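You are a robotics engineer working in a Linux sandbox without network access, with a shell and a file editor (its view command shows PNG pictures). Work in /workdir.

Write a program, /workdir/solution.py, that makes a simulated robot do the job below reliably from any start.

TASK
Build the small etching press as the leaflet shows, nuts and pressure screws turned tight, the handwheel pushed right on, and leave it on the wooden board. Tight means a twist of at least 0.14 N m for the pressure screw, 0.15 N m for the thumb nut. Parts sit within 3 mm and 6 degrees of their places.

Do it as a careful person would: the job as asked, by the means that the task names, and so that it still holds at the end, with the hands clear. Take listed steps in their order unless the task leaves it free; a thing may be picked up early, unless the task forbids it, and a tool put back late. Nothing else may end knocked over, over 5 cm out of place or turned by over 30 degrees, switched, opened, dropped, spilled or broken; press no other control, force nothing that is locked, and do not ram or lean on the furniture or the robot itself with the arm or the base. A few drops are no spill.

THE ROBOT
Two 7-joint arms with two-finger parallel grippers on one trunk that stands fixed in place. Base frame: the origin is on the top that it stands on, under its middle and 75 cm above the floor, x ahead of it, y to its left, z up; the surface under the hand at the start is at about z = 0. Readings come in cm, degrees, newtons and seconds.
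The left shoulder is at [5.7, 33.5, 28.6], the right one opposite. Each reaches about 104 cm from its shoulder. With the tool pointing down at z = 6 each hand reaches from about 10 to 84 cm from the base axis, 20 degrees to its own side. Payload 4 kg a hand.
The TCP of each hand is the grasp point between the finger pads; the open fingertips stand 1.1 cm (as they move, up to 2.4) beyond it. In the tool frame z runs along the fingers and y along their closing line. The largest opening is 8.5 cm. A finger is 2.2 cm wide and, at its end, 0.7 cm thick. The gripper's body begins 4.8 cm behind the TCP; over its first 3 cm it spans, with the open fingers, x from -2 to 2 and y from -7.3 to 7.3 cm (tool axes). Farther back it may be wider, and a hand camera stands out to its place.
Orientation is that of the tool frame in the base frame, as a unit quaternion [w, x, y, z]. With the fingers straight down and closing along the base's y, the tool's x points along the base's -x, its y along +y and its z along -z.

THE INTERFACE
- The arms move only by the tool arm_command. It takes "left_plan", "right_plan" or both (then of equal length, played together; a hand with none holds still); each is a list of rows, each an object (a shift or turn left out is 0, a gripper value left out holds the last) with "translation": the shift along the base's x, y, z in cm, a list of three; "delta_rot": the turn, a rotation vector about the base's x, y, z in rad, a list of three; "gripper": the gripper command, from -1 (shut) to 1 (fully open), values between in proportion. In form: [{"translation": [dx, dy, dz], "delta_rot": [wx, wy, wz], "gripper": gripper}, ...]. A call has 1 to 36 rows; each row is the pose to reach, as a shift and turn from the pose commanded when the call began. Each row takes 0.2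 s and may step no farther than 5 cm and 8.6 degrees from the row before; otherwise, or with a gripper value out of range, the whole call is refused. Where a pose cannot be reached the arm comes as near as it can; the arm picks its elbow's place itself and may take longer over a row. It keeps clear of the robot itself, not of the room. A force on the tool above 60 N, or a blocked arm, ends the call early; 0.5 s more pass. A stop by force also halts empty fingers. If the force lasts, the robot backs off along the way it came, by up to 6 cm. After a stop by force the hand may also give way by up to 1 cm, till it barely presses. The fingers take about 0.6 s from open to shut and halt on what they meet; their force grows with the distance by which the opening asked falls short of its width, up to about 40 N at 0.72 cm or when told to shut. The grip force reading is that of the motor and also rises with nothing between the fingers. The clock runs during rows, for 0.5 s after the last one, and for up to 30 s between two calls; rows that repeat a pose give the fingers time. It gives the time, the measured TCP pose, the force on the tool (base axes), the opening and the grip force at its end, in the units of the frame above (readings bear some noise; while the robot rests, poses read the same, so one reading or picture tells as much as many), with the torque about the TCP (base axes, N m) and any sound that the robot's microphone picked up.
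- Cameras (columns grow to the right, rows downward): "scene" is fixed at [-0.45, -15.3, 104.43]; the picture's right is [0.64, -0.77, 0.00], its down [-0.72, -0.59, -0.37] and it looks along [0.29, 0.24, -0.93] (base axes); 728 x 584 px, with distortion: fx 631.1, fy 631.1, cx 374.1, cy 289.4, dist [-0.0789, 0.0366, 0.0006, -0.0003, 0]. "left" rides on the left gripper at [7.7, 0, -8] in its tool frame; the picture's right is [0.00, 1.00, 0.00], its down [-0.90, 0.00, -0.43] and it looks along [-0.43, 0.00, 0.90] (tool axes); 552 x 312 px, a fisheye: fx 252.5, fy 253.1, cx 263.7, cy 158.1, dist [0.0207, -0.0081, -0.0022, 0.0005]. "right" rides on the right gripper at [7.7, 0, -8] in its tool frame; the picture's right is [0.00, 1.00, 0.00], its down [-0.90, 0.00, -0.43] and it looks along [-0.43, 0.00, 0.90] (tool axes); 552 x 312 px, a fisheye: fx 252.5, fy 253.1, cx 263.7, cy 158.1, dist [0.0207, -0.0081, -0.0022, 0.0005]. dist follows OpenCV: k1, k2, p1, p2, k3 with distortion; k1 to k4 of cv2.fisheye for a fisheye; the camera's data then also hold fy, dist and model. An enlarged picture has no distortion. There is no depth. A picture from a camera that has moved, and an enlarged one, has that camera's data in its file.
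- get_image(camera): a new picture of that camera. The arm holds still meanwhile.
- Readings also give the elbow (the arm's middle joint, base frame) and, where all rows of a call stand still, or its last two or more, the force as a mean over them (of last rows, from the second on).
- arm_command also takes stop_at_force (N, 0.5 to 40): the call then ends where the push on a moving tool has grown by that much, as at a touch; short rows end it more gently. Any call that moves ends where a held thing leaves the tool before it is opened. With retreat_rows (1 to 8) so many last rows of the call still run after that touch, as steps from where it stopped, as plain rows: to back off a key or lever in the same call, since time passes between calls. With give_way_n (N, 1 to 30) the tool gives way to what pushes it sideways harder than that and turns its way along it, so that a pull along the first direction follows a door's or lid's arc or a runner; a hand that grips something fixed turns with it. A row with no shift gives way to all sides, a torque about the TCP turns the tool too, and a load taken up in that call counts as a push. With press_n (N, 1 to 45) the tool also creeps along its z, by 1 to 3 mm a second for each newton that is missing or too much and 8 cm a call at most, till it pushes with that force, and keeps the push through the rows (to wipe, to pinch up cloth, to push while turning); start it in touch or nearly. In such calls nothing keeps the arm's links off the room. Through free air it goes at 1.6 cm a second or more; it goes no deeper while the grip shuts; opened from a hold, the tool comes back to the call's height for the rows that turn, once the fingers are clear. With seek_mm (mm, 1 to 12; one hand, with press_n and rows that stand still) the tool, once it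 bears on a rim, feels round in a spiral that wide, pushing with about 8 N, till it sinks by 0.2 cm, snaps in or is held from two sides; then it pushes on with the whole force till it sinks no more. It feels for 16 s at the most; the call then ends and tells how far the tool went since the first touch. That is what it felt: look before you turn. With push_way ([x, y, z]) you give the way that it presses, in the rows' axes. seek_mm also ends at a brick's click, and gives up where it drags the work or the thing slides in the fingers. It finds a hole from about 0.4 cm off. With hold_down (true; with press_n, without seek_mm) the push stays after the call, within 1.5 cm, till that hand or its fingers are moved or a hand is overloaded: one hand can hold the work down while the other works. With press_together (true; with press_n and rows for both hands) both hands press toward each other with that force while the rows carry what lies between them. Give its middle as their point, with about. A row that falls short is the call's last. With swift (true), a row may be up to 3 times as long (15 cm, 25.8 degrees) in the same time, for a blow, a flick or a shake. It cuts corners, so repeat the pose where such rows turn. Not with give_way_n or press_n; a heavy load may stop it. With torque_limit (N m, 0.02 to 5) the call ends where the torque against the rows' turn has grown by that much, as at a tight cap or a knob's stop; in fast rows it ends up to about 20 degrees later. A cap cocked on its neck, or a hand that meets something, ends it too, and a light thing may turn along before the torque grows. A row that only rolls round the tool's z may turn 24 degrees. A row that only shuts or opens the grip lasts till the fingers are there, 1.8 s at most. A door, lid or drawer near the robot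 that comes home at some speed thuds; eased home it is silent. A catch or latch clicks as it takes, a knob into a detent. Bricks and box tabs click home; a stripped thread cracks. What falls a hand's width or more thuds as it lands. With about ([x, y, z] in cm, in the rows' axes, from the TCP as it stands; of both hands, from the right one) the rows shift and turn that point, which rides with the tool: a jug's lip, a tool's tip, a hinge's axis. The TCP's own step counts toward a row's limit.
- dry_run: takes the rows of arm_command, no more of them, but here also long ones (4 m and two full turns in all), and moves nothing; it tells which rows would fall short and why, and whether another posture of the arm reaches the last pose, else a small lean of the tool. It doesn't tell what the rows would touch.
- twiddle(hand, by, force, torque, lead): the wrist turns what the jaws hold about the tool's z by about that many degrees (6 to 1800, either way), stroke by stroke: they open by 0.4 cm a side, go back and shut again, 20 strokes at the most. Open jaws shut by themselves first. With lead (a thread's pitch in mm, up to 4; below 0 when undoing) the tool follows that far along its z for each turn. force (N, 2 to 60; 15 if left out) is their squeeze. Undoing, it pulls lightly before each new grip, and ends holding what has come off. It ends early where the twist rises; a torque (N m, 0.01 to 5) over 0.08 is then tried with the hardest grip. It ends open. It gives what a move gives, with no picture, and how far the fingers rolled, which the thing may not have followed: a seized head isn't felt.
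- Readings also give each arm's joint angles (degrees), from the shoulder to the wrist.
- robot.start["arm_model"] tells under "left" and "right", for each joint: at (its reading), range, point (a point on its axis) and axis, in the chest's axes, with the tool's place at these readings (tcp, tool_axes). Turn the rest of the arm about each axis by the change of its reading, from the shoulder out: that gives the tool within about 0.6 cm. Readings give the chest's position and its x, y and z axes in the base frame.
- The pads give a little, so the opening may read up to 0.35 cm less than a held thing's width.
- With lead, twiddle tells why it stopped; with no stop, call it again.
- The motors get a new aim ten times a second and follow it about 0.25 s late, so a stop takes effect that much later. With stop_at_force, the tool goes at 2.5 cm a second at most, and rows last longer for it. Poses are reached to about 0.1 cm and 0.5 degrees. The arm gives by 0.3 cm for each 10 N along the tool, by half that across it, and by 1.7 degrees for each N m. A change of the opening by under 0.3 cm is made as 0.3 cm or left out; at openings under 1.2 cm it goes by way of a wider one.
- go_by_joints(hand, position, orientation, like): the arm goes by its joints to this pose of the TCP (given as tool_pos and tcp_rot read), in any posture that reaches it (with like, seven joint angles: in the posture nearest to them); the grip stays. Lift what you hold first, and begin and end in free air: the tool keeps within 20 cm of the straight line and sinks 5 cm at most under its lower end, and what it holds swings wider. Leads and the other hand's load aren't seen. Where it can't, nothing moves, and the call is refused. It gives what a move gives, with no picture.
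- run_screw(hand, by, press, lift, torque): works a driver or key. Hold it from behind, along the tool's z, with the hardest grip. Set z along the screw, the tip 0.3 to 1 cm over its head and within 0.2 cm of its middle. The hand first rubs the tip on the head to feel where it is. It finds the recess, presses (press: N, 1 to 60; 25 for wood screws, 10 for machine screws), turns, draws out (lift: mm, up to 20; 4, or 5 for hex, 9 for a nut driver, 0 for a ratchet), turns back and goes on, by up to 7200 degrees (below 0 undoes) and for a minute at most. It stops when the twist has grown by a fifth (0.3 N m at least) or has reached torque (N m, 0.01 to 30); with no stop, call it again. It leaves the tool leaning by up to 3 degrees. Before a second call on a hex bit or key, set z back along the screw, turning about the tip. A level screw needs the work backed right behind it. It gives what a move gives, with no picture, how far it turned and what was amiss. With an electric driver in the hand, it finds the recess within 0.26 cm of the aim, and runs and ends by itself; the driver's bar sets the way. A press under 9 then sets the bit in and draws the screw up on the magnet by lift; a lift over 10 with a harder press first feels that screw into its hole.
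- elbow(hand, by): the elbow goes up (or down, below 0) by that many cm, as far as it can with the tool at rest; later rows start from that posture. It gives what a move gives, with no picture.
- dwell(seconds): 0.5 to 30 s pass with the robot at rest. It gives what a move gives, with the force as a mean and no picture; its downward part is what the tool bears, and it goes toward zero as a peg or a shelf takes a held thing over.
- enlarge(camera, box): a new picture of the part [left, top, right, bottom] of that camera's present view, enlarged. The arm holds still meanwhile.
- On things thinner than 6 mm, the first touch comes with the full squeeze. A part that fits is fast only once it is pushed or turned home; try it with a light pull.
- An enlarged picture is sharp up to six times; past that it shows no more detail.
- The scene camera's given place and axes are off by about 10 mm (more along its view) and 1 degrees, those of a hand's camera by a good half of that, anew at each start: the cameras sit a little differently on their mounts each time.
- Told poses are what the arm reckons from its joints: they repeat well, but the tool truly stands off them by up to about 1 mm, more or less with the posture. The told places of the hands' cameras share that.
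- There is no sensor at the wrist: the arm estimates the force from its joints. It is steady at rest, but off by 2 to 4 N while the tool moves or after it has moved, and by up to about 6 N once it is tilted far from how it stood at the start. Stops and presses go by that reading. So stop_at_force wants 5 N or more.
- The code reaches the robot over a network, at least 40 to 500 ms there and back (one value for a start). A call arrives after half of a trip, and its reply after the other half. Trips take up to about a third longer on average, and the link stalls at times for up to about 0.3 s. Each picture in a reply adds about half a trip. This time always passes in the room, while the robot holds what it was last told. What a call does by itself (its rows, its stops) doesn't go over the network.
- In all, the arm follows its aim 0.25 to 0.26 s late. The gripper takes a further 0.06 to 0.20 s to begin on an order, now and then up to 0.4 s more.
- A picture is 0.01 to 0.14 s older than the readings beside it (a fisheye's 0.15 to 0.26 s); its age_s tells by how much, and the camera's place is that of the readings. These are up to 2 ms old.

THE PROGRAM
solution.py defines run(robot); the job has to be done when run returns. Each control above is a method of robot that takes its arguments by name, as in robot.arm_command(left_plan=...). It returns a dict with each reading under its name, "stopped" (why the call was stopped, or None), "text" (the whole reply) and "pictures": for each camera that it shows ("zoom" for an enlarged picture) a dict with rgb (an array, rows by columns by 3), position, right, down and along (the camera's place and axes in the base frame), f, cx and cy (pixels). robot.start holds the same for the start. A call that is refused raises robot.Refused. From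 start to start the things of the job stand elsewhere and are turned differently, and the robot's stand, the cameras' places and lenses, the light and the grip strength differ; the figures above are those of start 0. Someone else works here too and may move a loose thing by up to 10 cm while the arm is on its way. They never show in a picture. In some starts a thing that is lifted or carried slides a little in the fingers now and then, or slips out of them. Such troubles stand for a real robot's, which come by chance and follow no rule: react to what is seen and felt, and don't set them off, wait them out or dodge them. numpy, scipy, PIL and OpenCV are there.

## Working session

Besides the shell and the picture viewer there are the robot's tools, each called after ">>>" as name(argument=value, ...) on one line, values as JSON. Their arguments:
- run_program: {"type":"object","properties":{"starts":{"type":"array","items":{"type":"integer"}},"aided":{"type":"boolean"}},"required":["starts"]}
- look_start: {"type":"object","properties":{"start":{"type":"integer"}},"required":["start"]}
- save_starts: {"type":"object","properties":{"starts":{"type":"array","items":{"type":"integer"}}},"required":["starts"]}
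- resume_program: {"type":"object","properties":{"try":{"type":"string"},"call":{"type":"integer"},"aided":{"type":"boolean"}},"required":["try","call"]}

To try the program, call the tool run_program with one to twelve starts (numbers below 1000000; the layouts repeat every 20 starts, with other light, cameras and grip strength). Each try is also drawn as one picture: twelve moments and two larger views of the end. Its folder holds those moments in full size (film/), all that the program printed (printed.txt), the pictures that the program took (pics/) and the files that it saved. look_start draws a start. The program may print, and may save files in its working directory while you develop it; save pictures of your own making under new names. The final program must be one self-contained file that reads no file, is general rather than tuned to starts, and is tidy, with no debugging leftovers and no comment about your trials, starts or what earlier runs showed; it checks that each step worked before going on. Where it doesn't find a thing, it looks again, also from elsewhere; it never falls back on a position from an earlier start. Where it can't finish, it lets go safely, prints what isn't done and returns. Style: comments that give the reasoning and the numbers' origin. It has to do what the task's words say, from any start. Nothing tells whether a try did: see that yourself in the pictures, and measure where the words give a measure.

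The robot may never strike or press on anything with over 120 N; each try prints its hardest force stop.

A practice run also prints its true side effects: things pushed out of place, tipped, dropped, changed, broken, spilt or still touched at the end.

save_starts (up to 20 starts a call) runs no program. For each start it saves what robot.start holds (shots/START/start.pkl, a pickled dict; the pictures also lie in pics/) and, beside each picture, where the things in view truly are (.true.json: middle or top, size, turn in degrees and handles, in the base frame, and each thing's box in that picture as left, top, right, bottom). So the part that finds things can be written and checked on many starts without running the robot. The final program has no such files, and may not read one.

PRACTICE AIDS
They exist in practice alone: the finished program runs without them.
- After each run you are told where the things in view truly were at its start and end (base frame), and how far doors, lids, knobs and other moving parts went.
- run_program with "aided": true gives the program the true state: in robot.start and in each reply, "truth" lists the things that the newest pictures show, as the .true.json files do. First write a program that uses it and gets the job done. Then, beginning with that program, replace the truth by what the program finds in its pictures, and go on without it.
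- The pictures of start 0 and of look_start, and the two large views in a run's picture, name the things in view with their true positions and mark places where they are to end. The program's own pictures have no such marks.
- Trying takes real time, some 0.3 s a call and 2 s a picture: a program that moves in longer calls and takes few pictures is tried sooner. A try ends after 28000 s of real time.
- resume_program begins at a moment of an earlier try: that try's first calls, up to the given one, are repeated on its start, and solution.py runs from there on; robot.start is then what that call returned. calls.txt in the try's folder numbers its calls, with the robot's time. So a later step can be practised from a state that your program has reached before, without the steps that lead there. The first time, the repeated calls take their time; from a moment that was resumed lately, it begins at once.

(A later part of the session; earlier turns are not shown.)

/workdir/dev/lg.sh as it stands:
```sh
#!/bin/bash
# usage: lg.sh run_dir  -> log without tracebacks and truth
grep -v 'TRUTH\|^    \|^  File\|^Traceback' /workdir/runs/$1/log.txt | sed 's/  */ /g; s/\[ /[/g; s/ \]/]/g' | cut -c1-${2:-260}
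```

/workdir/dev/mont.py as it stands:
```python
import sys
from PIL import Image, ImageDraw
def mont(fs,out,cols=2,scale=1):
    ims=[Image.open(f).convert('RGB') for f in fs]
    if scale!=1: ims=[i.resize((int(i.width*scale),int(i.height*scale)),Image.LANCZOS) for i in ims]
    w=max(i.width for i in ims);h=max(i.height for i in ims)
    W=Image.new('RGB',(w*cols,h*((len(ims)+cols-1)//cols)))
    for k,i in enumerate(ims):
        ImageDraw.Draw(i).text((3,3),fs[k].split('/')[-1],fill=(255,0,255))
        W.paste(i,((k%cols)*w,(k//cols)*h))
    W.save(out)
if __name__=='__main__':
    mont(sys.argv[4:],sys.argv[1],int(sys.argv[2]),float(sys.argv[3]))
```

>>> run_program(starts=[0,1,4,12,3,9], aided=true)

```text
start 0: the program ran to its end; ended at 817 s after 300 calls; force stops 0; side effects: none; picture: runs/019_start0/film.png
truly, at the start (base frame, cm): small press frame middle [31.8, 11.1, 5.8], turned -90.0 degrees; wooden board top [32.8, 11.1, 0.0], turned -90.0 degrees; bearing block middle [22.8, 25.6, 1.7], turned -90.0 degrees; bearing block middle [22.8, -3.4, 1.7], turned 90.0 degrees; guide roller middle [26.8, 40.1, 2.4], turned -90.0 degrees; bearing block middle [29.8, 25.6, 1.7], turned -90.0 degrees; bearing block middle [29.8, -3.4, 1.7], turned 90.0 degrees; guide roller middle [26.8, 45.1, 2.4], turned -90.0 degrees; lower roller middle [26.8, 33.1, 3.0], turned -90.0 degrees; upper roller middle [27.6, -10.9, 3.4], turned -90.0 degrees; press bed middle [41.3, 34.6, 3.2], turned -90.0 degrees; handwheel middle [23.8, -20.9, 4.9], turned -90.0 degrees; press bridge middle [45.0, -7.3, 2.0], turned -90.0 degrees; press bridge middle [45.0, -18.5, 2.0], turned -90.0 degrees; pressure screw middle [31.8, -17.9, 3.3],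 turned -90.0 degrees; thumb nut middle [37.9, -2.5, 1.6], turned 1.0 degrees
truly, at the end (base frame, cm): small press frame middle [30.8, 11.3, 5.8], turned -90.0 degrees; wooden board top [32.8, 11.1, 0.0], turned -90.0 degrees; bearing block middle [22.7, 25.6, 1.7], turned -90.0 degrees; bearing block middle [22.7, -3.4, 1.7], turned 90.0 degrees; guide roller middle [26.7, 40.2, 2.4], turned -90.0 degrees; bearing block middle [42.7, -0.9, 1.7], turned 149.0 degrees; bearing block middle [29.7, -3.4, 1.7], turned 90.0 degrees; guide roller middle [26.7, 45.2, 2.4], turned -90.0 degrees; lower roller middle [26.7, 33.2, 3.0], turned -90.0 degrees; upper roller middle [27.5, -10.8, 3.4], turned -90.0 degrees; press bed middle [41.2, 34.6, 3.2], turned -90.0 degrees; handwheel middle [23.7, -20.9, 4.9], turned -90.0 degrees; press bridge middle [44.9, -7.3, 2.0], turned -90.0 degrees; press bridge middle [44.9, -18.5, 2.0], turned -90.0 degrees; pressure screw middle [31.7, -17.9, 3.3], turned -123.0 degrees; thumb nut middle [36.7, -5.8, 1.6], turned -31.0 degrees
cases [(0, 2), (11, 2), (15, 1)]
done

start 1: the program ran to its end; ended at 807 s after 278 calls; force stops 0; side effects: none; picture: runs/019_start1/film.png
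truly, at the start (base frame, cm): small press frame middle [26.8, 1.1, 5.8], turned -90.0 degrees; wooden board top [27.8, 1.1, 0.0], turned -90.0 degrees; bearing block middle [17.8, 15.6, 1.7], turned -90.0 degrees; bearing block middle [17.8, -13.4, 1.7], turned 90.0 degrees; guide roller middle [21.8, 30.1, 2.4], turned -90.0 degrees; bearing block middle [24.8, 15.6, 1.7], turned -90.0 degrees; bearing block middle [24.8, -13.4, 1.7], turned 90.0 degrees; guide roller middle [21.8, 35.1, 2.4], turned -90.0 degrees; lower roller middle [21.8, 23.1, 3.0], turned -90.0 degrees; upper roller middle [22.6, -20.9, 3.4], turned -90.0 degrees; press bed middle [36.3, 24.6, 3.2], turned -90.0 degrees; handwheel middle [18.8, -30.9, 4.9], turned -90.0 degrees; press bridge middle [40.0, -17.3, 2.0], turned -90.0 degrees; press bridge middle [40.0, -28.5, 2.0], turned -90.0 degrees; pressure screw middle [26.8, -27.9, 3.3], turned -90.0 degrees; thumb nut middle [33.6, -12.3, 1.6], turned 33.0 degrees
truly, at the end (base frame, cm): small press frame middle [26.1, 1.2, 5.8], turned -91.0 degrees; wooden board top [27.8, 1.1, 0.0], turned -90.0 degrees; bearing block middle [17.8, 15.6, 1.7], turned -90.0 degrees; bearing block middle [17.7, -13.4, 1.7], turned 90.0 degrees; guide roller middle [21.8, 30.1, 2.4], turned -90.0 degrees; bearing block middle [25.8, 16.0, 1.7], turned -91.0 degrees; bearing block middle [24.7, -13.4, 1.7], turned 90.0 degrees; guide roller middle [21.8, 35.1, 2.4], turned -90.0 degrees; lower roller middle [21.8, 23.1, 3.0], turned -90.0 degrees; upper roller middle [22.5, -20.9, 3.4], turned -90.0 degrees; press bed middle [36.3, 24.6, 3.2], turned -90.0 degrees; handwheel middle [18.7, -30.9, 4.9], turned -90.0 degrees; press bridge middle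 [39.9, -17.3, 2.0], turned -90.0 degrees; press bridge middle [39.9, -28.5, 2.0], turned -90.0 degrees; pressure screw middle [26.7, -27.9, 3.3], turned -29.0 degrees; thumb nut middle [31.7, -16.0, 1.6], turned 29.0 degrees
cases [(0, 2), (11, 2), (15, 1)]
done

start 4: the program ran to its end; ended at 295 s after 104 calls; force stops 0; side effects: none; picture: runs/019_start4/film.png
truly, at the start (base frame, cm): small press frame middle [31.8, -3.9, 5.8], turned -90.0 degrees; wooden board top [32.8, -3.9, 0.0], turned -90.0 degrees; bearing block middle [22.8, 10.6, 1.7], turned -90.0 degrees; bearing block middle [22.8, -18.4, 1.7], turned 90.0 degrees; guide roller middle [26.8, 25.1, 2.4], turned -90.0 degrees; bearing block middle [29.8, 10.6, 1.7], turned -90.0 degrees; bearing block middle [29.8, -18.4, 1.7], turned 90.0 degrees; guide roller middle [26.8, 30.1, 2.4], turned -90.0 degrees; lower roller middle [26.8, 18.1, 3.0], turned -90.0 degrees; upper roller middle [27.6, -25.9, 3.4], turned -90.0 degrees; press bed middle [41.3, 19.6, 3.2], turned -90.0 degrees; handwheel middle [23.8, -35.9, 4.9], turned -90.0 degrees; press bridge middle [45.0, -22.3, 2.0], turned -90.0 degrees; press bridge middle [45.0, -33.5, 2.0], turned -90.0 degrees; pressure screw middle [31.8, -32.9, 3.3], turned -90.0 degrees; thumb nut middle [47.0, -16.1, 1.6], turned 102.0 degrees
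truly, at the end (base frame, cm): small press frame middle [31.8, -3.9, 5.8], turned -90.0 degrees; wooden board top [32.8, -3.9, 0.0], turned -90.0 degrees; bearing block middle [22.8, 10.6, 1.7], turned -90.0 degrees; bearing block middle [22.8, -18.4, 1.7], turned 90.0 degrees; guide roller middle [26.8, 25.1, 2.4], turned -90.0 degrees; bearing block middle [29.8, 10.6, 1.7], turned -90.0 degrees; bearing block middle [29.8, -18.4, 1.7], turned 90.0 degrees; guide roller middle [26.8, 30.1, 2.4], turned -90.0 degrees; lower roller middle [26.8, 18.1, 3.0], turned -90.0 degrees; upper roller middle [27.6, -25.9, 3.4], turned -90.0 degrees; press bed middle [41.3, 19.6, 3.2], turned -90.0 degrees; handwheel middle [23.8, -35.9, 4.9], turned -90.0 degrees; press bridge middle [45.0, -22.3, 2.0], turned -90.0 degrees; press bridge middle [45.0, -33.5, 2.0], turned -90.0 degrees; pressure screw middle [31.8, -32.9, 3.3], turned -90.0 degrees; thumb nut middle [47.0, -16.1, 1.6], turned 102.0 degrees
cases [(0, 3), (11, 1), (17, 2)]
done

start 12: the program ran to its end; ended at 252 s after 94 calls; force stops 0; side effects: none; picture: runs/019_start12/film.png
truly, at the start (base frame, cm): small press frame middle [31.8, 1.1, 5.8], turned -90.0 degrees; wooden board top [32.8, 1.1, 0.0], turned -90.0 degrees; bearing block middle [22.8, 15.6, 1.7], turned -90.0 degrees; bearing block middle [22.8, -13.4, 1.7], turned 90.0 degrees; guide roller middle [26.8, 30.1, 2.4], turned -90.0 degrees; bearing block middle [29.8, 15.6, 1.7], turned -90.0 degrees; bearing block middle [29.8, -13.4, 1.7], turned 90.0 degrees; guide roller middle [26.8, 35.1, 2.4], turned -90.0 degrees; lower roller middle [26.8, 23.1, 3.0], turned -90.0 degrees; upper roller middle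 [27.6, -20.9, 3.4], turned -90.0 degrees; press bed middle [41.3, 24.6, 3.2], turned -90.0 degrees; handwheel middle [23.8, -30.9, 4.9], turned -90.0 degrees; press bridge middle [45.0, -17.3, 2.0], turned -90.0 degrees; press bridge middle [45.0, -28.5, 2.0], turned -90.0 degrees; pressure screw middle [31.8, -27.9, 3.3], turned -90.0 degrees; thumb nut middle [40.0, -14.4, 1.6], turned -90.0 degrees
truly, at the end (base frame, cm): small press frame middle [31.8, 1.1, 5.8], turned -90.0 degrees; wooden board top [32.8, 1.1, 0.0], turned -90.0 degrees; bearing block middle [22.8, 15.6, 1.7], turned -90.0 degrees; bearing block middle [22.8, -13.4, 1.7], turned 90.0 degrees; guide roller middle [26.8, 30.1, 2.4], turned -90.0 degrees; bearing block middle [27.2, 17.0, 1.7], turned -95.0 degrees; bearing block middle [29.8, -13.4, 1.7], turned 90.0 degrees; guide roller middle [26.8, 35.1, 2.4], turned -90.0 degrees; lower roller middle [26.8, 23.1, 3.0], turned -90.0 degrees; upper roller middle [27.6, -20.9, 3.4], turned -90.0 degrees; press bed middle [41.3, 24.6, 3.2], turned -90.0 degrees; handwheel middle [23.8, -30.9, 4.9], turned -90.0 degrees; press bridge middle [45.0, -17.3, 2.0], turned -90.0 degrees; press bridge middle [45.0, -28.5, 2.0], turned -90.0 degrees; pressure screw middle [31.8, -27.9, 3.3], turned -90.0 degrees; thumb nut middle [42.9, 0.7, 2.0], turned -150.0 degrees
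cases [(0, 3), (11, 1), (17, 2)]
done

start 3: the program ran to its end; ended at 476 s after 160 calls; force stops 0; side effects: none; picture: runs/019_start3/film.png
truly, at the start (base frame, cm): small press frame middle [31.8, 1.1, 5.8], turned -90.0 degrees; wooden board top [32.8, 1.1, 0.0], turned -90.0 degrees; bearing block middle [22.8, 15.6, 1.7], turned -90.0 degrees; bearing block middle [22.8, -13.4, 1.7], turned 90.0 degrees; guide roller middle [26.8, 30.1, 2.4], turned -90.0 degrees; bearing block middle [34.3, -13.6, 1.7], turned 180.0 degrees; bearing block middle [29.8, -13.4, 1.7], turned 90.0 degrees; guide roller middle [26.8, 35.1, 2.4], turned -90.0 degrees; lower roller middle [26.8, 23.1, 3.0], turned -90.0 degrees; upper roller middle [27.6, -20.9, 3.4], turned -90.0 degrees; press bed middle [41.3, 24.6, 3.2], turned -90.0 degrees; handwheel middle [23.8, -30.9, 4.9], turned -90.0 degrees; press bridge middle [45.0, -17.3, 2.0], turned -90.0 degrees; press bridge middle [45.0, -28.5, 2.0], turned -90.0 degrees; pressure screw middle [31.8, -27.9, 3.3], turned -90.0 degrees; thumb nut middle [40.0, -14.4, 1.6], turned -90.0 degrees
truly, at the end (base frame, cm): small press frame middle [31.8, 1.1, 5.8], turned -90.0 degrees; wooden board top [32.8, 1.1, 0.0], turned -90.0 degrees; bearing block middle [22.8, 15.6, 1.7], turned -90.0 degrees; bearing block middle [22.8, -13.4, 1.7], turned 90.0 degrees; guide roller middle [26.8, 30.1, 2.4], turned -90.0 degrees; bearing block middle [34.3, -13.6, 1.7], turned 180.0 degrees; bearing block middle [43.7, 10.3, 1.7], turned 30.0 degrees; guide roller middle [26.8, 35.1, 2.4], turned -90.0 degrees; lower roller middle [26.8, 23.1, 3.0], turned -90.0 degrees; upper roller middle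 [27.6, -20.9, 3.4], turned -90.0 degrees; press bed middle [41.3, 24.6, 3.2], turned -90.0 degrees; handwheel middle [23.8, -30.9, 4.9], turned -90.0 degrees; press bridge middle [45.0, -17.3, 2.0], turned -90.0 degrees; press bridge middle [45.0, -28.5, 2.0], turned -90.0 degrees; pressure screw middle [31.8, -27.9, 3.3], turned -90.0 degrees; thumb nut middle [40.0, -14.4, 1.6], turned -90.0 degrees
cases [(7, 2), (9, 1), (15, 0)]
done

start 9: the program ran to its end; ended at 452 s after 159 calls; force stops 0; side effects: none; picture: runs/019_start9/film.png
truly, at the start (base frame, cm): small press frame middle [26.8, 16.1, 5.8], turned -90.0 degrees; wooden board top [27.8, 16.1, 0.0], turned -90.0 degrees; bearing block middle [17.8, 30.6, 1.7], turned -90.0 degrees; bearing block middle [17.8, 1.6, 1.7], turned 90.0 degrees; guide roller middle [21.8, 45.1, 2.4], turned -90.0 degrees; bearing block middle [24.8, 30.6, 1.7], turned -90.0 degrees; bearing block middle [24.8, 1.6, 1.7], turned 90.0 degrees; guide roller middle [21.8, 50.1, 2.4], turned -90.0 degrees; lower roller middle [21.8, 38.1, 3.0], turned -90.0 degrees; upper roller middle [22.6, -5.9, 3.4], turned -90.0 degrees; press bed middle [36.3, 39.6, 3.2], turned -90.0 degrees; handwheel middle [18.8, -15.9, 4.9], turned -90.0 degrees; press bridge middle [40.0, -2.3, 2.0], turned -90.0 degrees; press bridge middle [40.0, -13.5, 2.0], turned -90.0 degrees; pressure screw middle [26.8, -12.9, 3.3], turned -90.0 degrees; thumb nut middle [33.6, 3.6, 1.6], turned 143.0 degrees
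truly, at the end (base frame, cm): small press frame middle [26.8, 16.1, 5.8], turned -90.0 degrees; wooden board top [27.8, 16.1, 0.0], turned -90.0 degrees; bearing block middle [17.8, 30.6, 1.7], turned -90.0 degrees; bearing block middle [17.8, 1.6, 1.7], turned 90.0 degrees; guide roller middle [21.8, 45.1, 2.4], turned -90.0 degrees; bearing block middle [24.8, 30.6, 1.7], turned -90.0 degrees; bearing block middle [38.9, 25.2, 1.7], turned 30.0 degrees; guide roller middle [21.8, 50.1, 2.4], turned -90.0 degrees; lower roller middle [21.8, 38.1, 3.0], turned -90.0 degrees; upper roller middle [22.6, -5.9, 3.4], turned -90.0 degrees; press bed middle [36.3, 39.6, 3.2], turned -90.0 degrees; handwheel middle [18.8, -15.9, 4.9], turned -90.0 degrees; press bridge middle [40.0, -2.3, 2.0], turned -90.0 degrees; press bridge middle [40.0, -13.5, 2.0], turned -90.0 degrees; pressure screw middle [26.8, -12.9, 3.3], turned -90.0 degrees; thumb nut middle [33.6, 3.6, 1.6], turned 143.0 degrees
cases [(7, 2), (9, 1), (15, 0)]
done
```

```bash
cd /workdir && dev/lg.sh 019_start0 190 | grep -v 'search\|survey\| cal' | head -90
```

```text
[40|93s] board [32.851 11.22 0.902] [0. -0. -0.26] 0.941 -> v001_board
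[41|99s] joints right [19.963 -62.551 32.] [0. 0. 115.77] [40.7 -6.7 101.1 102.7 6.8 76.2 -5.1] [-65. 3. 0. 101. -0. 76. 1.] 0.186
[51|119s] joints left [19.707 62.439 32.] [-0. -0. -115.77] [10.7 4.7 83. 103.1 -5.1 76.1 9.1] [-65. 3. 0. 101. 0. 76. 1.] 0.139
[55|129s] SPOIL bearing block [29.042 25.578 3.91] [-0.05 -19.93 -0.25] [42.921 3.359 1.904] [76.53 44.19 -99.74]
[59|168s] take [29.796 25.622 1.726] [-0.01 0.04 -0.11] -> v006_take
[63|175s] shut right [29. 25.59 3.94] [0.12 -19.92 -0.12] F [-0.2 -0.5 2.5] M [-0.04, 0.07, -0.06] w 3.190 39.300
[68|186s] held [42.895 3.35 3.922] [76.41 44.3 -99.7] 0.814 slid [0.022 0.027 -0.011] [0.05 0.05 0.] -> v007_held
[71|193s] off [-0.001 -0.012 -0.041] [-0.144 -0.077 -0.047]
[72|194s] in 0.06 right [41.89 1.77 3.29] [56.8 32.52 -109.2] F [0.2 -0.1 0.6] M [-0.06, 0.14, 0.09] w 3.190 40.000
[103|304s] FOUND [42.87 3.187 1.727] [91.01 52.41 -90.7] [42.814 3.175 1.725] [90.73 52.38 -90.73]
[103|304s] plan bearing block 11.414 left [42.367 2.321 3.857] [13.17 -22.85 58.85] 0.000 DETOUR [42.693 -1.005 1.886] [7.85 -13.6 59.64]
[108|326s] take [42.802 3.16 1.752] [90.88 52.36 -90.64] -> v016_take
[112|333s] shut left [42.28 2.28 3.81] [13.18 -22.98 58.9] F [1.5 -0.6 0.4] M [-0.1, 0.18, 0.16] w 3.190 39.800
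[118|343s] held [42.709 -0.963 3.885] [7.57 -12.99 59.93] 0.941 slid [-0.038 0.027 -0.071] [-0.09 0.36 -0.1] -> v017_held
[123|348s] off [-0.022 -0.05 0.039] [-0.253 -0.076 0.342]
[124|349s] in 0.06 left [43.57 0.51 3.44] [-26.19 44.96 55.58] F [4.1 1.8 2.8] M [0.2, 0.34, -0.38] w 3.190 40.300
[131|360s] MENDED [42.765 -0.916 1.779] [-0.04 -0.13 59.] 0.134 -> v018_MENDED
[131|360s] SPOIL thumb nut [38.852 -2.776 3.772] [35.64 -4.88 160.84] [37.001 -5.929 1.776] [-91.63 12.06 111.28]
[136|380s] take [37.922 -2.507 0.891] [0.03 0.04 0.91] -> v019_take
[140|387s] shut left [38.86 -2.75 3.79] [36.34 -4.19 162.27] F [2.2 -0.8 1.8] M [0.11, 0.23, 0.15] w 2.030 40.000
[143|394s] joints left [34.809 -4.664 21.] [-64.19 17.2 137.67] [128.5 40.5 83.7 136.6 52.2 -17.7 -91.8] [72. 17. 0. 135. 112. 34. -146.] 0.223
REFUSED go_by_joints it found no way there; nothing moved
 <145 elbow> left hand out of reach, approached as far as the arm can: row 1
[148|401s] held [36.94 -5.919 3.742] [-91.93 12.33 111.1] 0.905 slid [0.022 0.031 -0.035] [0.18 0.24 -0.07] -> v020_held
[152|406s] off [0.007 0.001 -0.047] [-0.157 -0.153 -0.337]
[153|407s] in 0.07 left [34.83 -4.67 3.47] [-63.84 17.3 137.75] F [1.5 2.6 1.4] M [-0.47, 0.01, -0.29] w 2.030 39.900
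[158|418s] joints left [36.003 44.206 30.] [0. 0. 179.74] [102.8 -2.8 124. 106.5 2.8 71.9 20.9] [-21. 3. 0. 105. 0. 72. 21.] 0.258
[161|428s] joints left [35.902 22.206 30.] [0. 0. 179.74] [100.1 9. 92.2 107.2 -9.6 73.2 -4.9] [20. 3. 0. 105. 0. 72. -19.] 0.134
[166|439s] joints left [19.707 62.439 32.] [-0. -0. -115.77] [36.1 -8.1 95. 103.2 8.3 76.1 -7.] [-65. 3. 0. 101. 0. 76. 1.] 0.158
[183|517s] FOUND [36.787 -5.867 1.911] [37.7 -93.98 -81.14] [36.773 -5.798 1.914] [-108.21 14.25 100.84]
[183|517s] plan thumb nut 12.018 right [34.969 -4.762 3.742] [-44.89 12.57 142.78] 0.000 DETOUR [36.773 -5.798 1.081] [-4.06 -15.17 -59.64]
[185|540s] joints right [34.969 -4.762 21.] [-44.89 12.57 142.78] [-66.9 -42.7 -105.3 107.3 -9. 50.6 -73.1] [70. 23. -0. 109. 39. 62. -124.] 0.196
[188|548s] take [36.822 -5.786 1.938] [38.64 -93.38 -80.25] -> v029_take
[192|554s] shut right [34.97 -4.7 3.79] [-45.51 11.73 144.03] F [0.9 -1.4 2.7] M [0.19, 0.25, 0.15] w 2.030 39.800
[197|562s] held [36.678 -5.786 3.056] [-3.81 -13.32 -59.76] 0.914 slid [0.032 0.028 0.026] [-0.28 -1.94 0.36] -> v030_held
[202|567s] off [-0.012 -0.049 -0.013] [-0.003 0.248 0.035]
[203|569s] in 0.01 right [37.63 -6.65 3.7] [44.3 -19.2 128.92] F [1. -1. -0.1] M [0.14, 0.19, -0.24] w 2.030 39.500
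[210|579s] MENDED [36.816 -5.781 0.933] [0.05 0.04 -0.98] 0.066 -> v031_MENDED
[210|579s] SPOIL pressure screw [31.744 -17.425 6.809] [-10.21 -12.6 -77.33] [43.892 20.545 1.386] [51.74 67.42 -87.87]
[215|590s] take [31.835 -17.915 0.915] [-0.01 0.04 -0.22] -> v032_take
[220|597s] shut right [31.71 -17.4 6.84] [-9.76 -12.6 -74.64] F [2.9 -0.3 2.7] M [0.2, 0.25, -0.24] w 2.890 39.700
[226|608s] held [44.234 20.432 3.227] [49.98 66.63 -88.09] 0.741 slid [-0.073 0.04 0.106] [0.46 -1.36 -0.07] -> v033_held
[231|615s] off [-0.307 0.163 -0.126] [0.103 -0.544 0.197]
 <232 arm_command> stopped in row 3 (right hand): the force on the tool changed by as much as was asked; the commanded pose now lies on the row's line, as far along as the tool got
[232|616s] in 0.38 right [43.49 15.05 3.83] [48.66 47.6 -80.88] F [-1.3 -1.7 -1.7] M [0.31, -0.16, -0.42] w 2.890 39.300
 <233 arm_command> the right tool went since the first touch: [0.03, -0.02, 0.0]
[234|634s] sought -0.07 right [43.59 15.08 3.36] [48.46 47.93 -80.24] F [-1.3 -5. 7.5] M [0.18, 0.26, 0.01] w 2.890 39.700
[264|738s] FOUND [43.406 20.793 1.28] [73.14 -8.1 14.89] [43.892 20.17 2.349] [61.52 80.18 -80.18]
[264|738s] plan pressure screw 9.733 left [43.582 16.508 4.353] [10.76 -10.3 91.88] 0.000 DETOUR [31.821 -17.939 0.897] [0.01 0.03 27.45]
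[269|758s] take [43.607 20.785 1.294] [72.6 -9.76 12.71] -> v042_take
[273|764s] shut left [43.6 16.52 4.44] [9.81 -10.45 89.42] F [-0.4 0.1 1.9] M [-0.25, 0.0, -0.08] w 2.890 39.700
[279|775s] held [31.748 -17.954 4.11] [-0.02 0.16 57.52] 0.786 slid [-0.145 0.024 0.132] [0.02 0.12 0.06] -> v043_held
[284|781s] off [0.044 0.065 -0.001] [0.009 0.051 0.183]
 <285 arm_command> stopped in row 5 (left hand): the force on the tool changed by as much as was asked; the commanded pose now lies on the row's line, as far along as the tool got
[285|783s] in 1.83 left [32.5 -16.26 7.91] [-37.4 51.69 65.09] F [1.2 1.6 1.9] M [0.17, 0.15, -0.16] w 2.890 39.800
 <286 arm_command> the left tool went since the first touch: [-0.12, 0.34, -1.83] | stopped in row 3 (left hand): it sank and bears again, or is held from two sides; the commanded pose is no
[287|790s] sought 0.01 left [32.37 -15.94 6.05] [-38.12 52.82 64.85] F [0. 2.3 0.8] M [0.04, 0.15, 0.05] w 2.890 40.500
[295|804s] MENDED [31.707 -17.882 0.912] [0.02 -0.03 -2.92] 0.036 -> v044_MENDED
[298|811s] joints left [19.707 62.439 32.] [-0. -0. -115.77] [38.3 -17.7 86. 103.1 18.3 78.9 -20.5] [-65. 3. 0. 101. 0. 76. 1.] 0.109
```

```bash
cd /workdir && for n in 1 4 12 3 9; do echo == $n; dev/lg.sh 019_start$n 170 | grep -v 'search\|survey\| cal\|joints\|board\|take\|shut\|held\| off ' | sed 's/ F \[.*//' | head -40; done
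```

```text
== 1
[58|157s] SPOIL bearing block [24.059 15.582 3.909] [0.03 -19.93 -0.04] [25.573 16.113 1.904] [19.61 73.18 -25.55]
[78|231s] in 0.04 right [27.21 15.13 3.34] [14.2 53.3 -28.03]
[99|282s] FOUND [25.769 15.977 1.724] [23.52 87.73 -23.62] [25.758 16.007 1.725] [23.51 87.75 -23.51]
[99|282s] plan bearing block 10.849 right [26.63 15.481 3.857] [32.53 -8.66 146.83] 0.000 DETOUR [25.965 16.007 1.886] [23.49 -0. 178.46]
[115|347s] in 0.05 right [24.16 15.99 3.5] [74.67 -0.18 -163.15]
[122|360s] MENDED [25.868 15.956 1.751] [-0.12 0.12 -0.84] 0.170 -> v014_MENDED
[122|360s] SPOIL thumb nut [33.2 -11.467 3.771] [-14.35 -22.18 -64.71] [37.621 3.229 1.776] [30.58 73.81 -63.39]
[141|406s] in 0.07 right [38.87 1.03 3.47] [25.92 45.17 -55.05]
[173|521s] FOUND [37.694 3.059 1.914] [91.12 11.75 34.96] [37.752 3.002 1.914] [36.53 88.19 -58.11]
[173|521s] plan thumb nut 11.661 right [38.749 1.21 3.742] [18.39 31.65 -58.34] 0.000 DETOUR [31.745 -15.996 1.081] [14.42 -8.33 89.44]
[192|581s] in 0.03 right [31.39 -14.82 3.8] [-26.24 -34.4 -72.05]
[199|594s] MENDED [31.722 -16.031 0.943] [-0.09 -0.06 -0.69] 0.110 -> v027_MENDED
[199|594s] SPOIL pressure screw [27.228 -27.44 6.755] [-23.37 -9.86 -132.44] [38.755 10.377 1.386] [51.74 67.42 -87.87]
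[223|649s] in 0.01 left [38.65 4.92 3.69] [43.1 43.89 -82.]
[242|692s] FOUND [38.482 10.563 1.281] [73.1 -8.25 14.67] [38.755 10.002 2.349] [61.52 80.18 -80.18]
[242|692s] plan pressure screw 8.534 left [38.64 6.278 4.355] [10.72 -10.3 91.63] 0.000 DETOUR [26.768 -27.898 0.896] [0.01 0.03 0.56]
 <264 arm_command> stopped in row 5 (left hand): the force on the tool changed by as much as was asked; the commanded pose now lies on the row's line, as far along as the
[264|770s] in 1.91 left [26.28 -26.07 7.99] [-55.02 42.26 94.12]
[266|778s] sought 0.12 left [25.94 -26.02 6.17] [-56.29 42.15 93.77]
[273|791s] MENDED [26.673 -27.995 0.93] [0.07 -0.03 30.98] 0.074 -> v036_MENDED
== 4
[68|192s] SPOIL bearing block [22.806 11.17 3.671] [-11.82 -11.73 -89.34] [37.136 -21.108 2.601] [-67.63 -39.04 50.88]
 <83 arm_command> right hand out of reach, approached as far as the arm can: row 5 (row 5: the arm would meet the robot's body; short by 2.6 cm and 0.0 degrees)
 <85 arm_command> right hand out of reach, approached as far as the arm can: row 1 (row 1: the arm would meet the robot's body; short by 2.9 cm and 0.0 degrees)
 <86 arm_command> right hand out of reach, approached as far as the arm can: row 1 (row 1: the arm would meet the robot's body; short by 2.1 cm and 0.0 degrees)
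 <87 arm_command> right hand out of reach, approached as far as the arm can: row 1 (row 1: the arm would meet the robot's body; short by 2.2 cm and 0.0 degrees)
 <88 arm_command> right hand out of reach, approached as far as the arm can: row 1 (row 1: the arm would meet the robot's body; short by 2.2 cm and 0.0 degrees)
 <89 arm_command> right hand out of reach, approached as far as the arm can: row 1 (row 1: the arm would meet the robot's body; short by 2.2 cm and 0.0 degrees)
SPOIL insert failed
NO SPOIL
NO SPOIL
== 12
[57|142s] SPOIL bearing block [29.829 16.162 3.672] [-11.87 -11.69 -89.73] [30.063 16.072 2.601] [-58.11 -58.11 75.73]
 <64 arm_command> stopped in row 4 (right hand): the force on the tool changed by as much as was asked; the commanded pose now lies on the row's line, as far along as the
[64|187s] missed right [29.9 16.1 4.82] [-12.24 -12.24 -89.15]
SPOIL fetch failed
[66|190s] SPOIL thumb nut [39.277 -13.759 3.771] [-9.88 -23.69 -44.55] [42.498 1.283 1.776] [30.58 73.81 -63.39]
[84|229s] in 0.08 right [43.73 -0.8 3.51] [26.35 45.27 -56.28]
NO SPOIL
NO SPOIL
== 3
[57|137s] SPOIL bearing block [30.632 -13.41 3.911] [-31.3 -0.06 -177.1] [29.981 16.143 1.904] [142.8 0. 109.58]
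[77|201s] in 0.05 right [28.06 16.18 3.26] [83.1 0.36 -159.54]
[97|246s] FOUND [29.821 16.221 1.725] [-0.32 89.99 0.19] [29.767 16.143 1.725] [127.28 0. 127.28]
[97|246s] plan bearing block 10.635 right [28.826 16.219 3.857] [-0.01 -25.01 0.34] 0.000 DETOUR [43.668 10.333 1.886] [83.33 144.33 -10.97]
[117|317s] in 0.02 right [44.54 8.79 3.44] [26.19 45.1 -56.1]
[124|327s] MENDED [43.728 10.221 1.727] [155.78 -89.91 0.25] 0.209 -> v014_MENDED
[124|327s] SPOIL bridge [31.341 10.697 3.661] [-35.46 35.52 84.72] [29.969 16.259 1.873] [-125.61 -33.66 -96.39]
[129|358s] gone -> v015_gone
SPOIL fetch failed
NO SPOIL
== 9
[54|130s] SPOIL bearing block [25.578 1.514 3.909] [31.3 0.02 177.16] [16.701 7.44 1.904] [-54.32 -94.09 -41.68]
[76|204s] in 0.06 right [17.75 5.77 3.29] [28.33 49.45 -55.17]
 <81 arm_command> right hand out of reach, approached as far as the arm can: row 4 (row 4: joint 4 at its end (1 is at the shoulder); short by 1.9 cm and 5.0 degrees)
 <112 arm_command> left hand out of reach, approached as far as the arm can: row 3 (row 3: the arm would meet the robot's body; short by 3.8 cm and 0.0 degrees)
 <120 arm_command> right hand out of reach, approached as far as the arm can: row 8 (row 8: the arm would meet the robot's body; short by 1.0 cm and 1.0 degrees)
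[126|370s] FOUND [16.777 7.324 1.724] [-90.96 52.23 90.85] [16.808 7.255 1.725] [-46.72 -80.93 -46.72]
[126|370s] plan bearing block 11.011 right [17.277 6.467 3.858] [26.09 -15.02 118.03] 0.000 DETOUR [38.744 25.387 1.886] [83.33 144.33 -10.97]
[146|415s] in 0.01 right [39.67 23.8 3.39] [26.19 44.97 -55.85]
[154|427s] MENDED [38.901 25.235 1.765] [155.8 -90.04 0.19] 0.134 -> v024_MENDED
NO SPOIL
NO SPOIL
```

```bash
cd /workdir && ls runs/019_start0/film runs/019_start0 | head -40
```

```text
runs/019_start0:
calls.txt
film
film.png
log.txt
pics
printed.txt
scene103.jpg
scene183.jpg
scene264.jpg
scene296.jpg
solution.py
state0.pkl
v001_board.jpg
v001_board.pkl
v002_survey.jpg
v002_survey.pkl
v003_survey.jpg
v003_survey.pkl
v004_survey.jpg
v004_survey.pkl
v005_survey.jpg
v005_survey.pkl
v006_take.jpg
v006_take.pkl
v007_held.jpg
v007_held.pkl
v008_survey.jpg
v008_survey.pkl
v009_survey.jpg
v009_survey.pkl
v010_survey.jpg
v010_survey.pkl
v011_survey.jpg
v011_survey.pkl
v012_survey.jpg
v012_survey.pkl
v013_survey.jpg
v013_survey.pkl
v014_survey.jpg
```

```bash
cd /workdir && dev/lg.sh 019_start3 230 | grep 'search bridge\|search thumb\|search bear' | cut -c1-250; dev/lg.sh 019_start12 200 | grep -A5 'SPOIL bear'; dev/lg.sh 019_start9 200 | sed -n '/<81/,/FOUND/p' | cut -c1-150 | grep -v search; python3 dev/mont.py /tmp/a.png 3 0.9 runs/019_start12/v006_take.jpg runs/019_start3/v015_gone.jpg runs/019_start0/v017_held.jpg
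```

```text
[57|137s] search bridge 0 [44.965 -28.536 1.992] [-0.02 -0.18 -0.15] [45.014 -17.344 1.992] [0.02 -0.09 0.36]
[57|137s] search bearing block 0 [22.83 15.666 1.699] [0.02 0.01 -0.22] [34.315 -13.634 1.698] [-0.12 0.13 90.62] [22.823 -13.416 1.699] [-0.21 -179.97 0.07] [29.825 -13.413 1.701] [0.25 -179.96 0.02]
[57|137s] search thumb nut 0 [39.947 -31.199 0.9] [0.01 0.03 0.03] [39.962 -25.596 0.9] [0.02 -0.01 -0.38] [39.97 -19.999 0.898] [0.01 -0.01 8.87] [40.014 -14.427 0.899] [-0.02 0.01 -0.28]
[96|246s] search bridge 0 [32.948 -7.61 2.599] [-68.96 69. 69.45] [31.339 9.622 2.6] [-69.5 69.64 69.]
[96|246s] search bearing block 0 [22.807 15.614 1.7] [0. -0. 0.01] [34.3 -13.678 1.698] [-0.14 0.13 90.76] [22.79 -13.446 1.701] [-0.25 -180. 0.08] [29.821 16.221 1.725] [-0.32 89.99 0.19]
[96|246s] search thumb nut 0 [39.908 -31.224 0.9] [0.01 0.03 -0.02] [39.999 -14.475 0.899] [-0.02 0.01 -0.19] [39.918 -25.624 0.9] [0.02 -0.01 -0.28] [40. -20.081 0.899] [-0.01 -0.02 20.57]
[144|396s] search bridge 0 [33.278 -7.385 2.599] [-68.92 69. 69.43] [31.3 9.578 2.6] [-69.54 69.63 69.02]
[144|396s] search bearing block 0 [22.776 15.56 1.7] [-0. 0. -0.17] [34.317 -13.607 1.699] [-0.11 0.13 90.7] [22.822 -13.373 1.701] [-0.1 -180. 0.08] [43.734 10.217 1.699] [155.79 -89.97 0.27]
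[144|396s] search thumb nut 0 [39.908 -31.212 0.9] [0. 0.03 -0.04] [40.022 -14.406 0.899] [-0.02 0.02 -0.68] [40.025 -20.009 0.899] [-0.01 -0.02 6.53] [39.927 -25.606 0.9] [0.03 -0.01 -0.73]
[57|142s] SPOIL bearing block [29.829 16.162 3.672] [-11.87 -11.69 -89.73] [30.063 16.072 2.601] [-58.11 -58.11 75.73]
[61|181s] take [29.79 15.504 1.709] [-0.55 0.07 0.11] -> v006_take
 <64 arm_command> stopped in row 4 (right hand): the force on the tool changed by as much as was asked; the commanded pose now lies on the row's line, as far along as the tool got
[64|187s] missed right [29.9 16.1 4.82] [-12.24 -12.24 -89.15] F [1.4 -0.3 0.4] M [-0.13, 0.43, 0.04] w 2.890 0.100
SPOIL fetch failed
[66|190s] SPOIL thumb nut [39.277 -13.759 3.771] [-9.88 -23.69 -44.55] [42.498 1.283 1.776] [30.58 73.81 -63.39]
 <81 arm_command> right hand out of reach, approached as far as the arm can: row 4 (row 4: joint 4 at its end (1 is at the shoulder); short by 1.9 cm 
[81|212s] joints right [20.393 -62.371 32.] [0. 0. 115.77] [-32.9 35.8 -88.1 145. -61.1 4.6 118.9] [-64. 3. 0. 101. 0. 76. -0.] 118.759
[84|221s] survey -> v008_survey
[87|225s] survey -> v009_survey
[89|228s] survey -> v010_survey
[94|242s] survey -> v011_survey
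[97|280s] survey -> v012_survey
[99|282s] survey -> v013_survey
[103|299s] survey -> v014_survey
[107|313s] survey -> v015_survey
[109|330s] survey -> v016_survey
[111|333s] survey -> v017_survey
 <112 arm_command> left hand out of reach, approached as far as the arm can: row 3 (row 3: the arm would meet the robot's body; short by 3.8 cm and 0.
[112|336s] joints left [15.219 23.31 30.] [-0. 0. 179.88] [-39.3 -31.6 9.3 127.9 4.9 83.3 46.8] [46. -25. 0. 125. -0. 79. -46.] 19.130
[114|341s] survey -> v018_survey
[117|344s] survey -> v019_survey
[118|349s] joints left [20.167 62.519 32.] [-0. -0. -115.77] [43.9 -27.9 79.6 102.7 27.2 83.6 -33.2] [-65. 3. 0. 101. -0. 76. 0.] 0.191
 <120 arm_command> right hand out of reach, approached as far as the arm can: row 8 (row 8: the arm would meet the robot's body; short by 1.0 cm and 1
[120|357s] joints right [8.756 -16.727 30.] [-0. 0. 179.88] [-48.9 -39. -12.2 127.4 -7.4 90.8 16.5] [80. -20. 0. 123. 0. 77. -80.] 24.191
[122|363s] survey -> v020_survey
[123|365s] joints right [30.708 -38.775 30.] [-0. 0. 179.88] [80. -30.2 60.8 115. 26.2 81.9 -26.8] [-13. -6. 0. 114. 0. 73. 13.] 0.221
[125|370s] survey -> v021_survey
[126|370s] FOUND [16.777 7.324 1.724] [-90.96 52.23 90.85] [16.808 7.255 1.725] [-46.72 -80.93 -46.72]
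```

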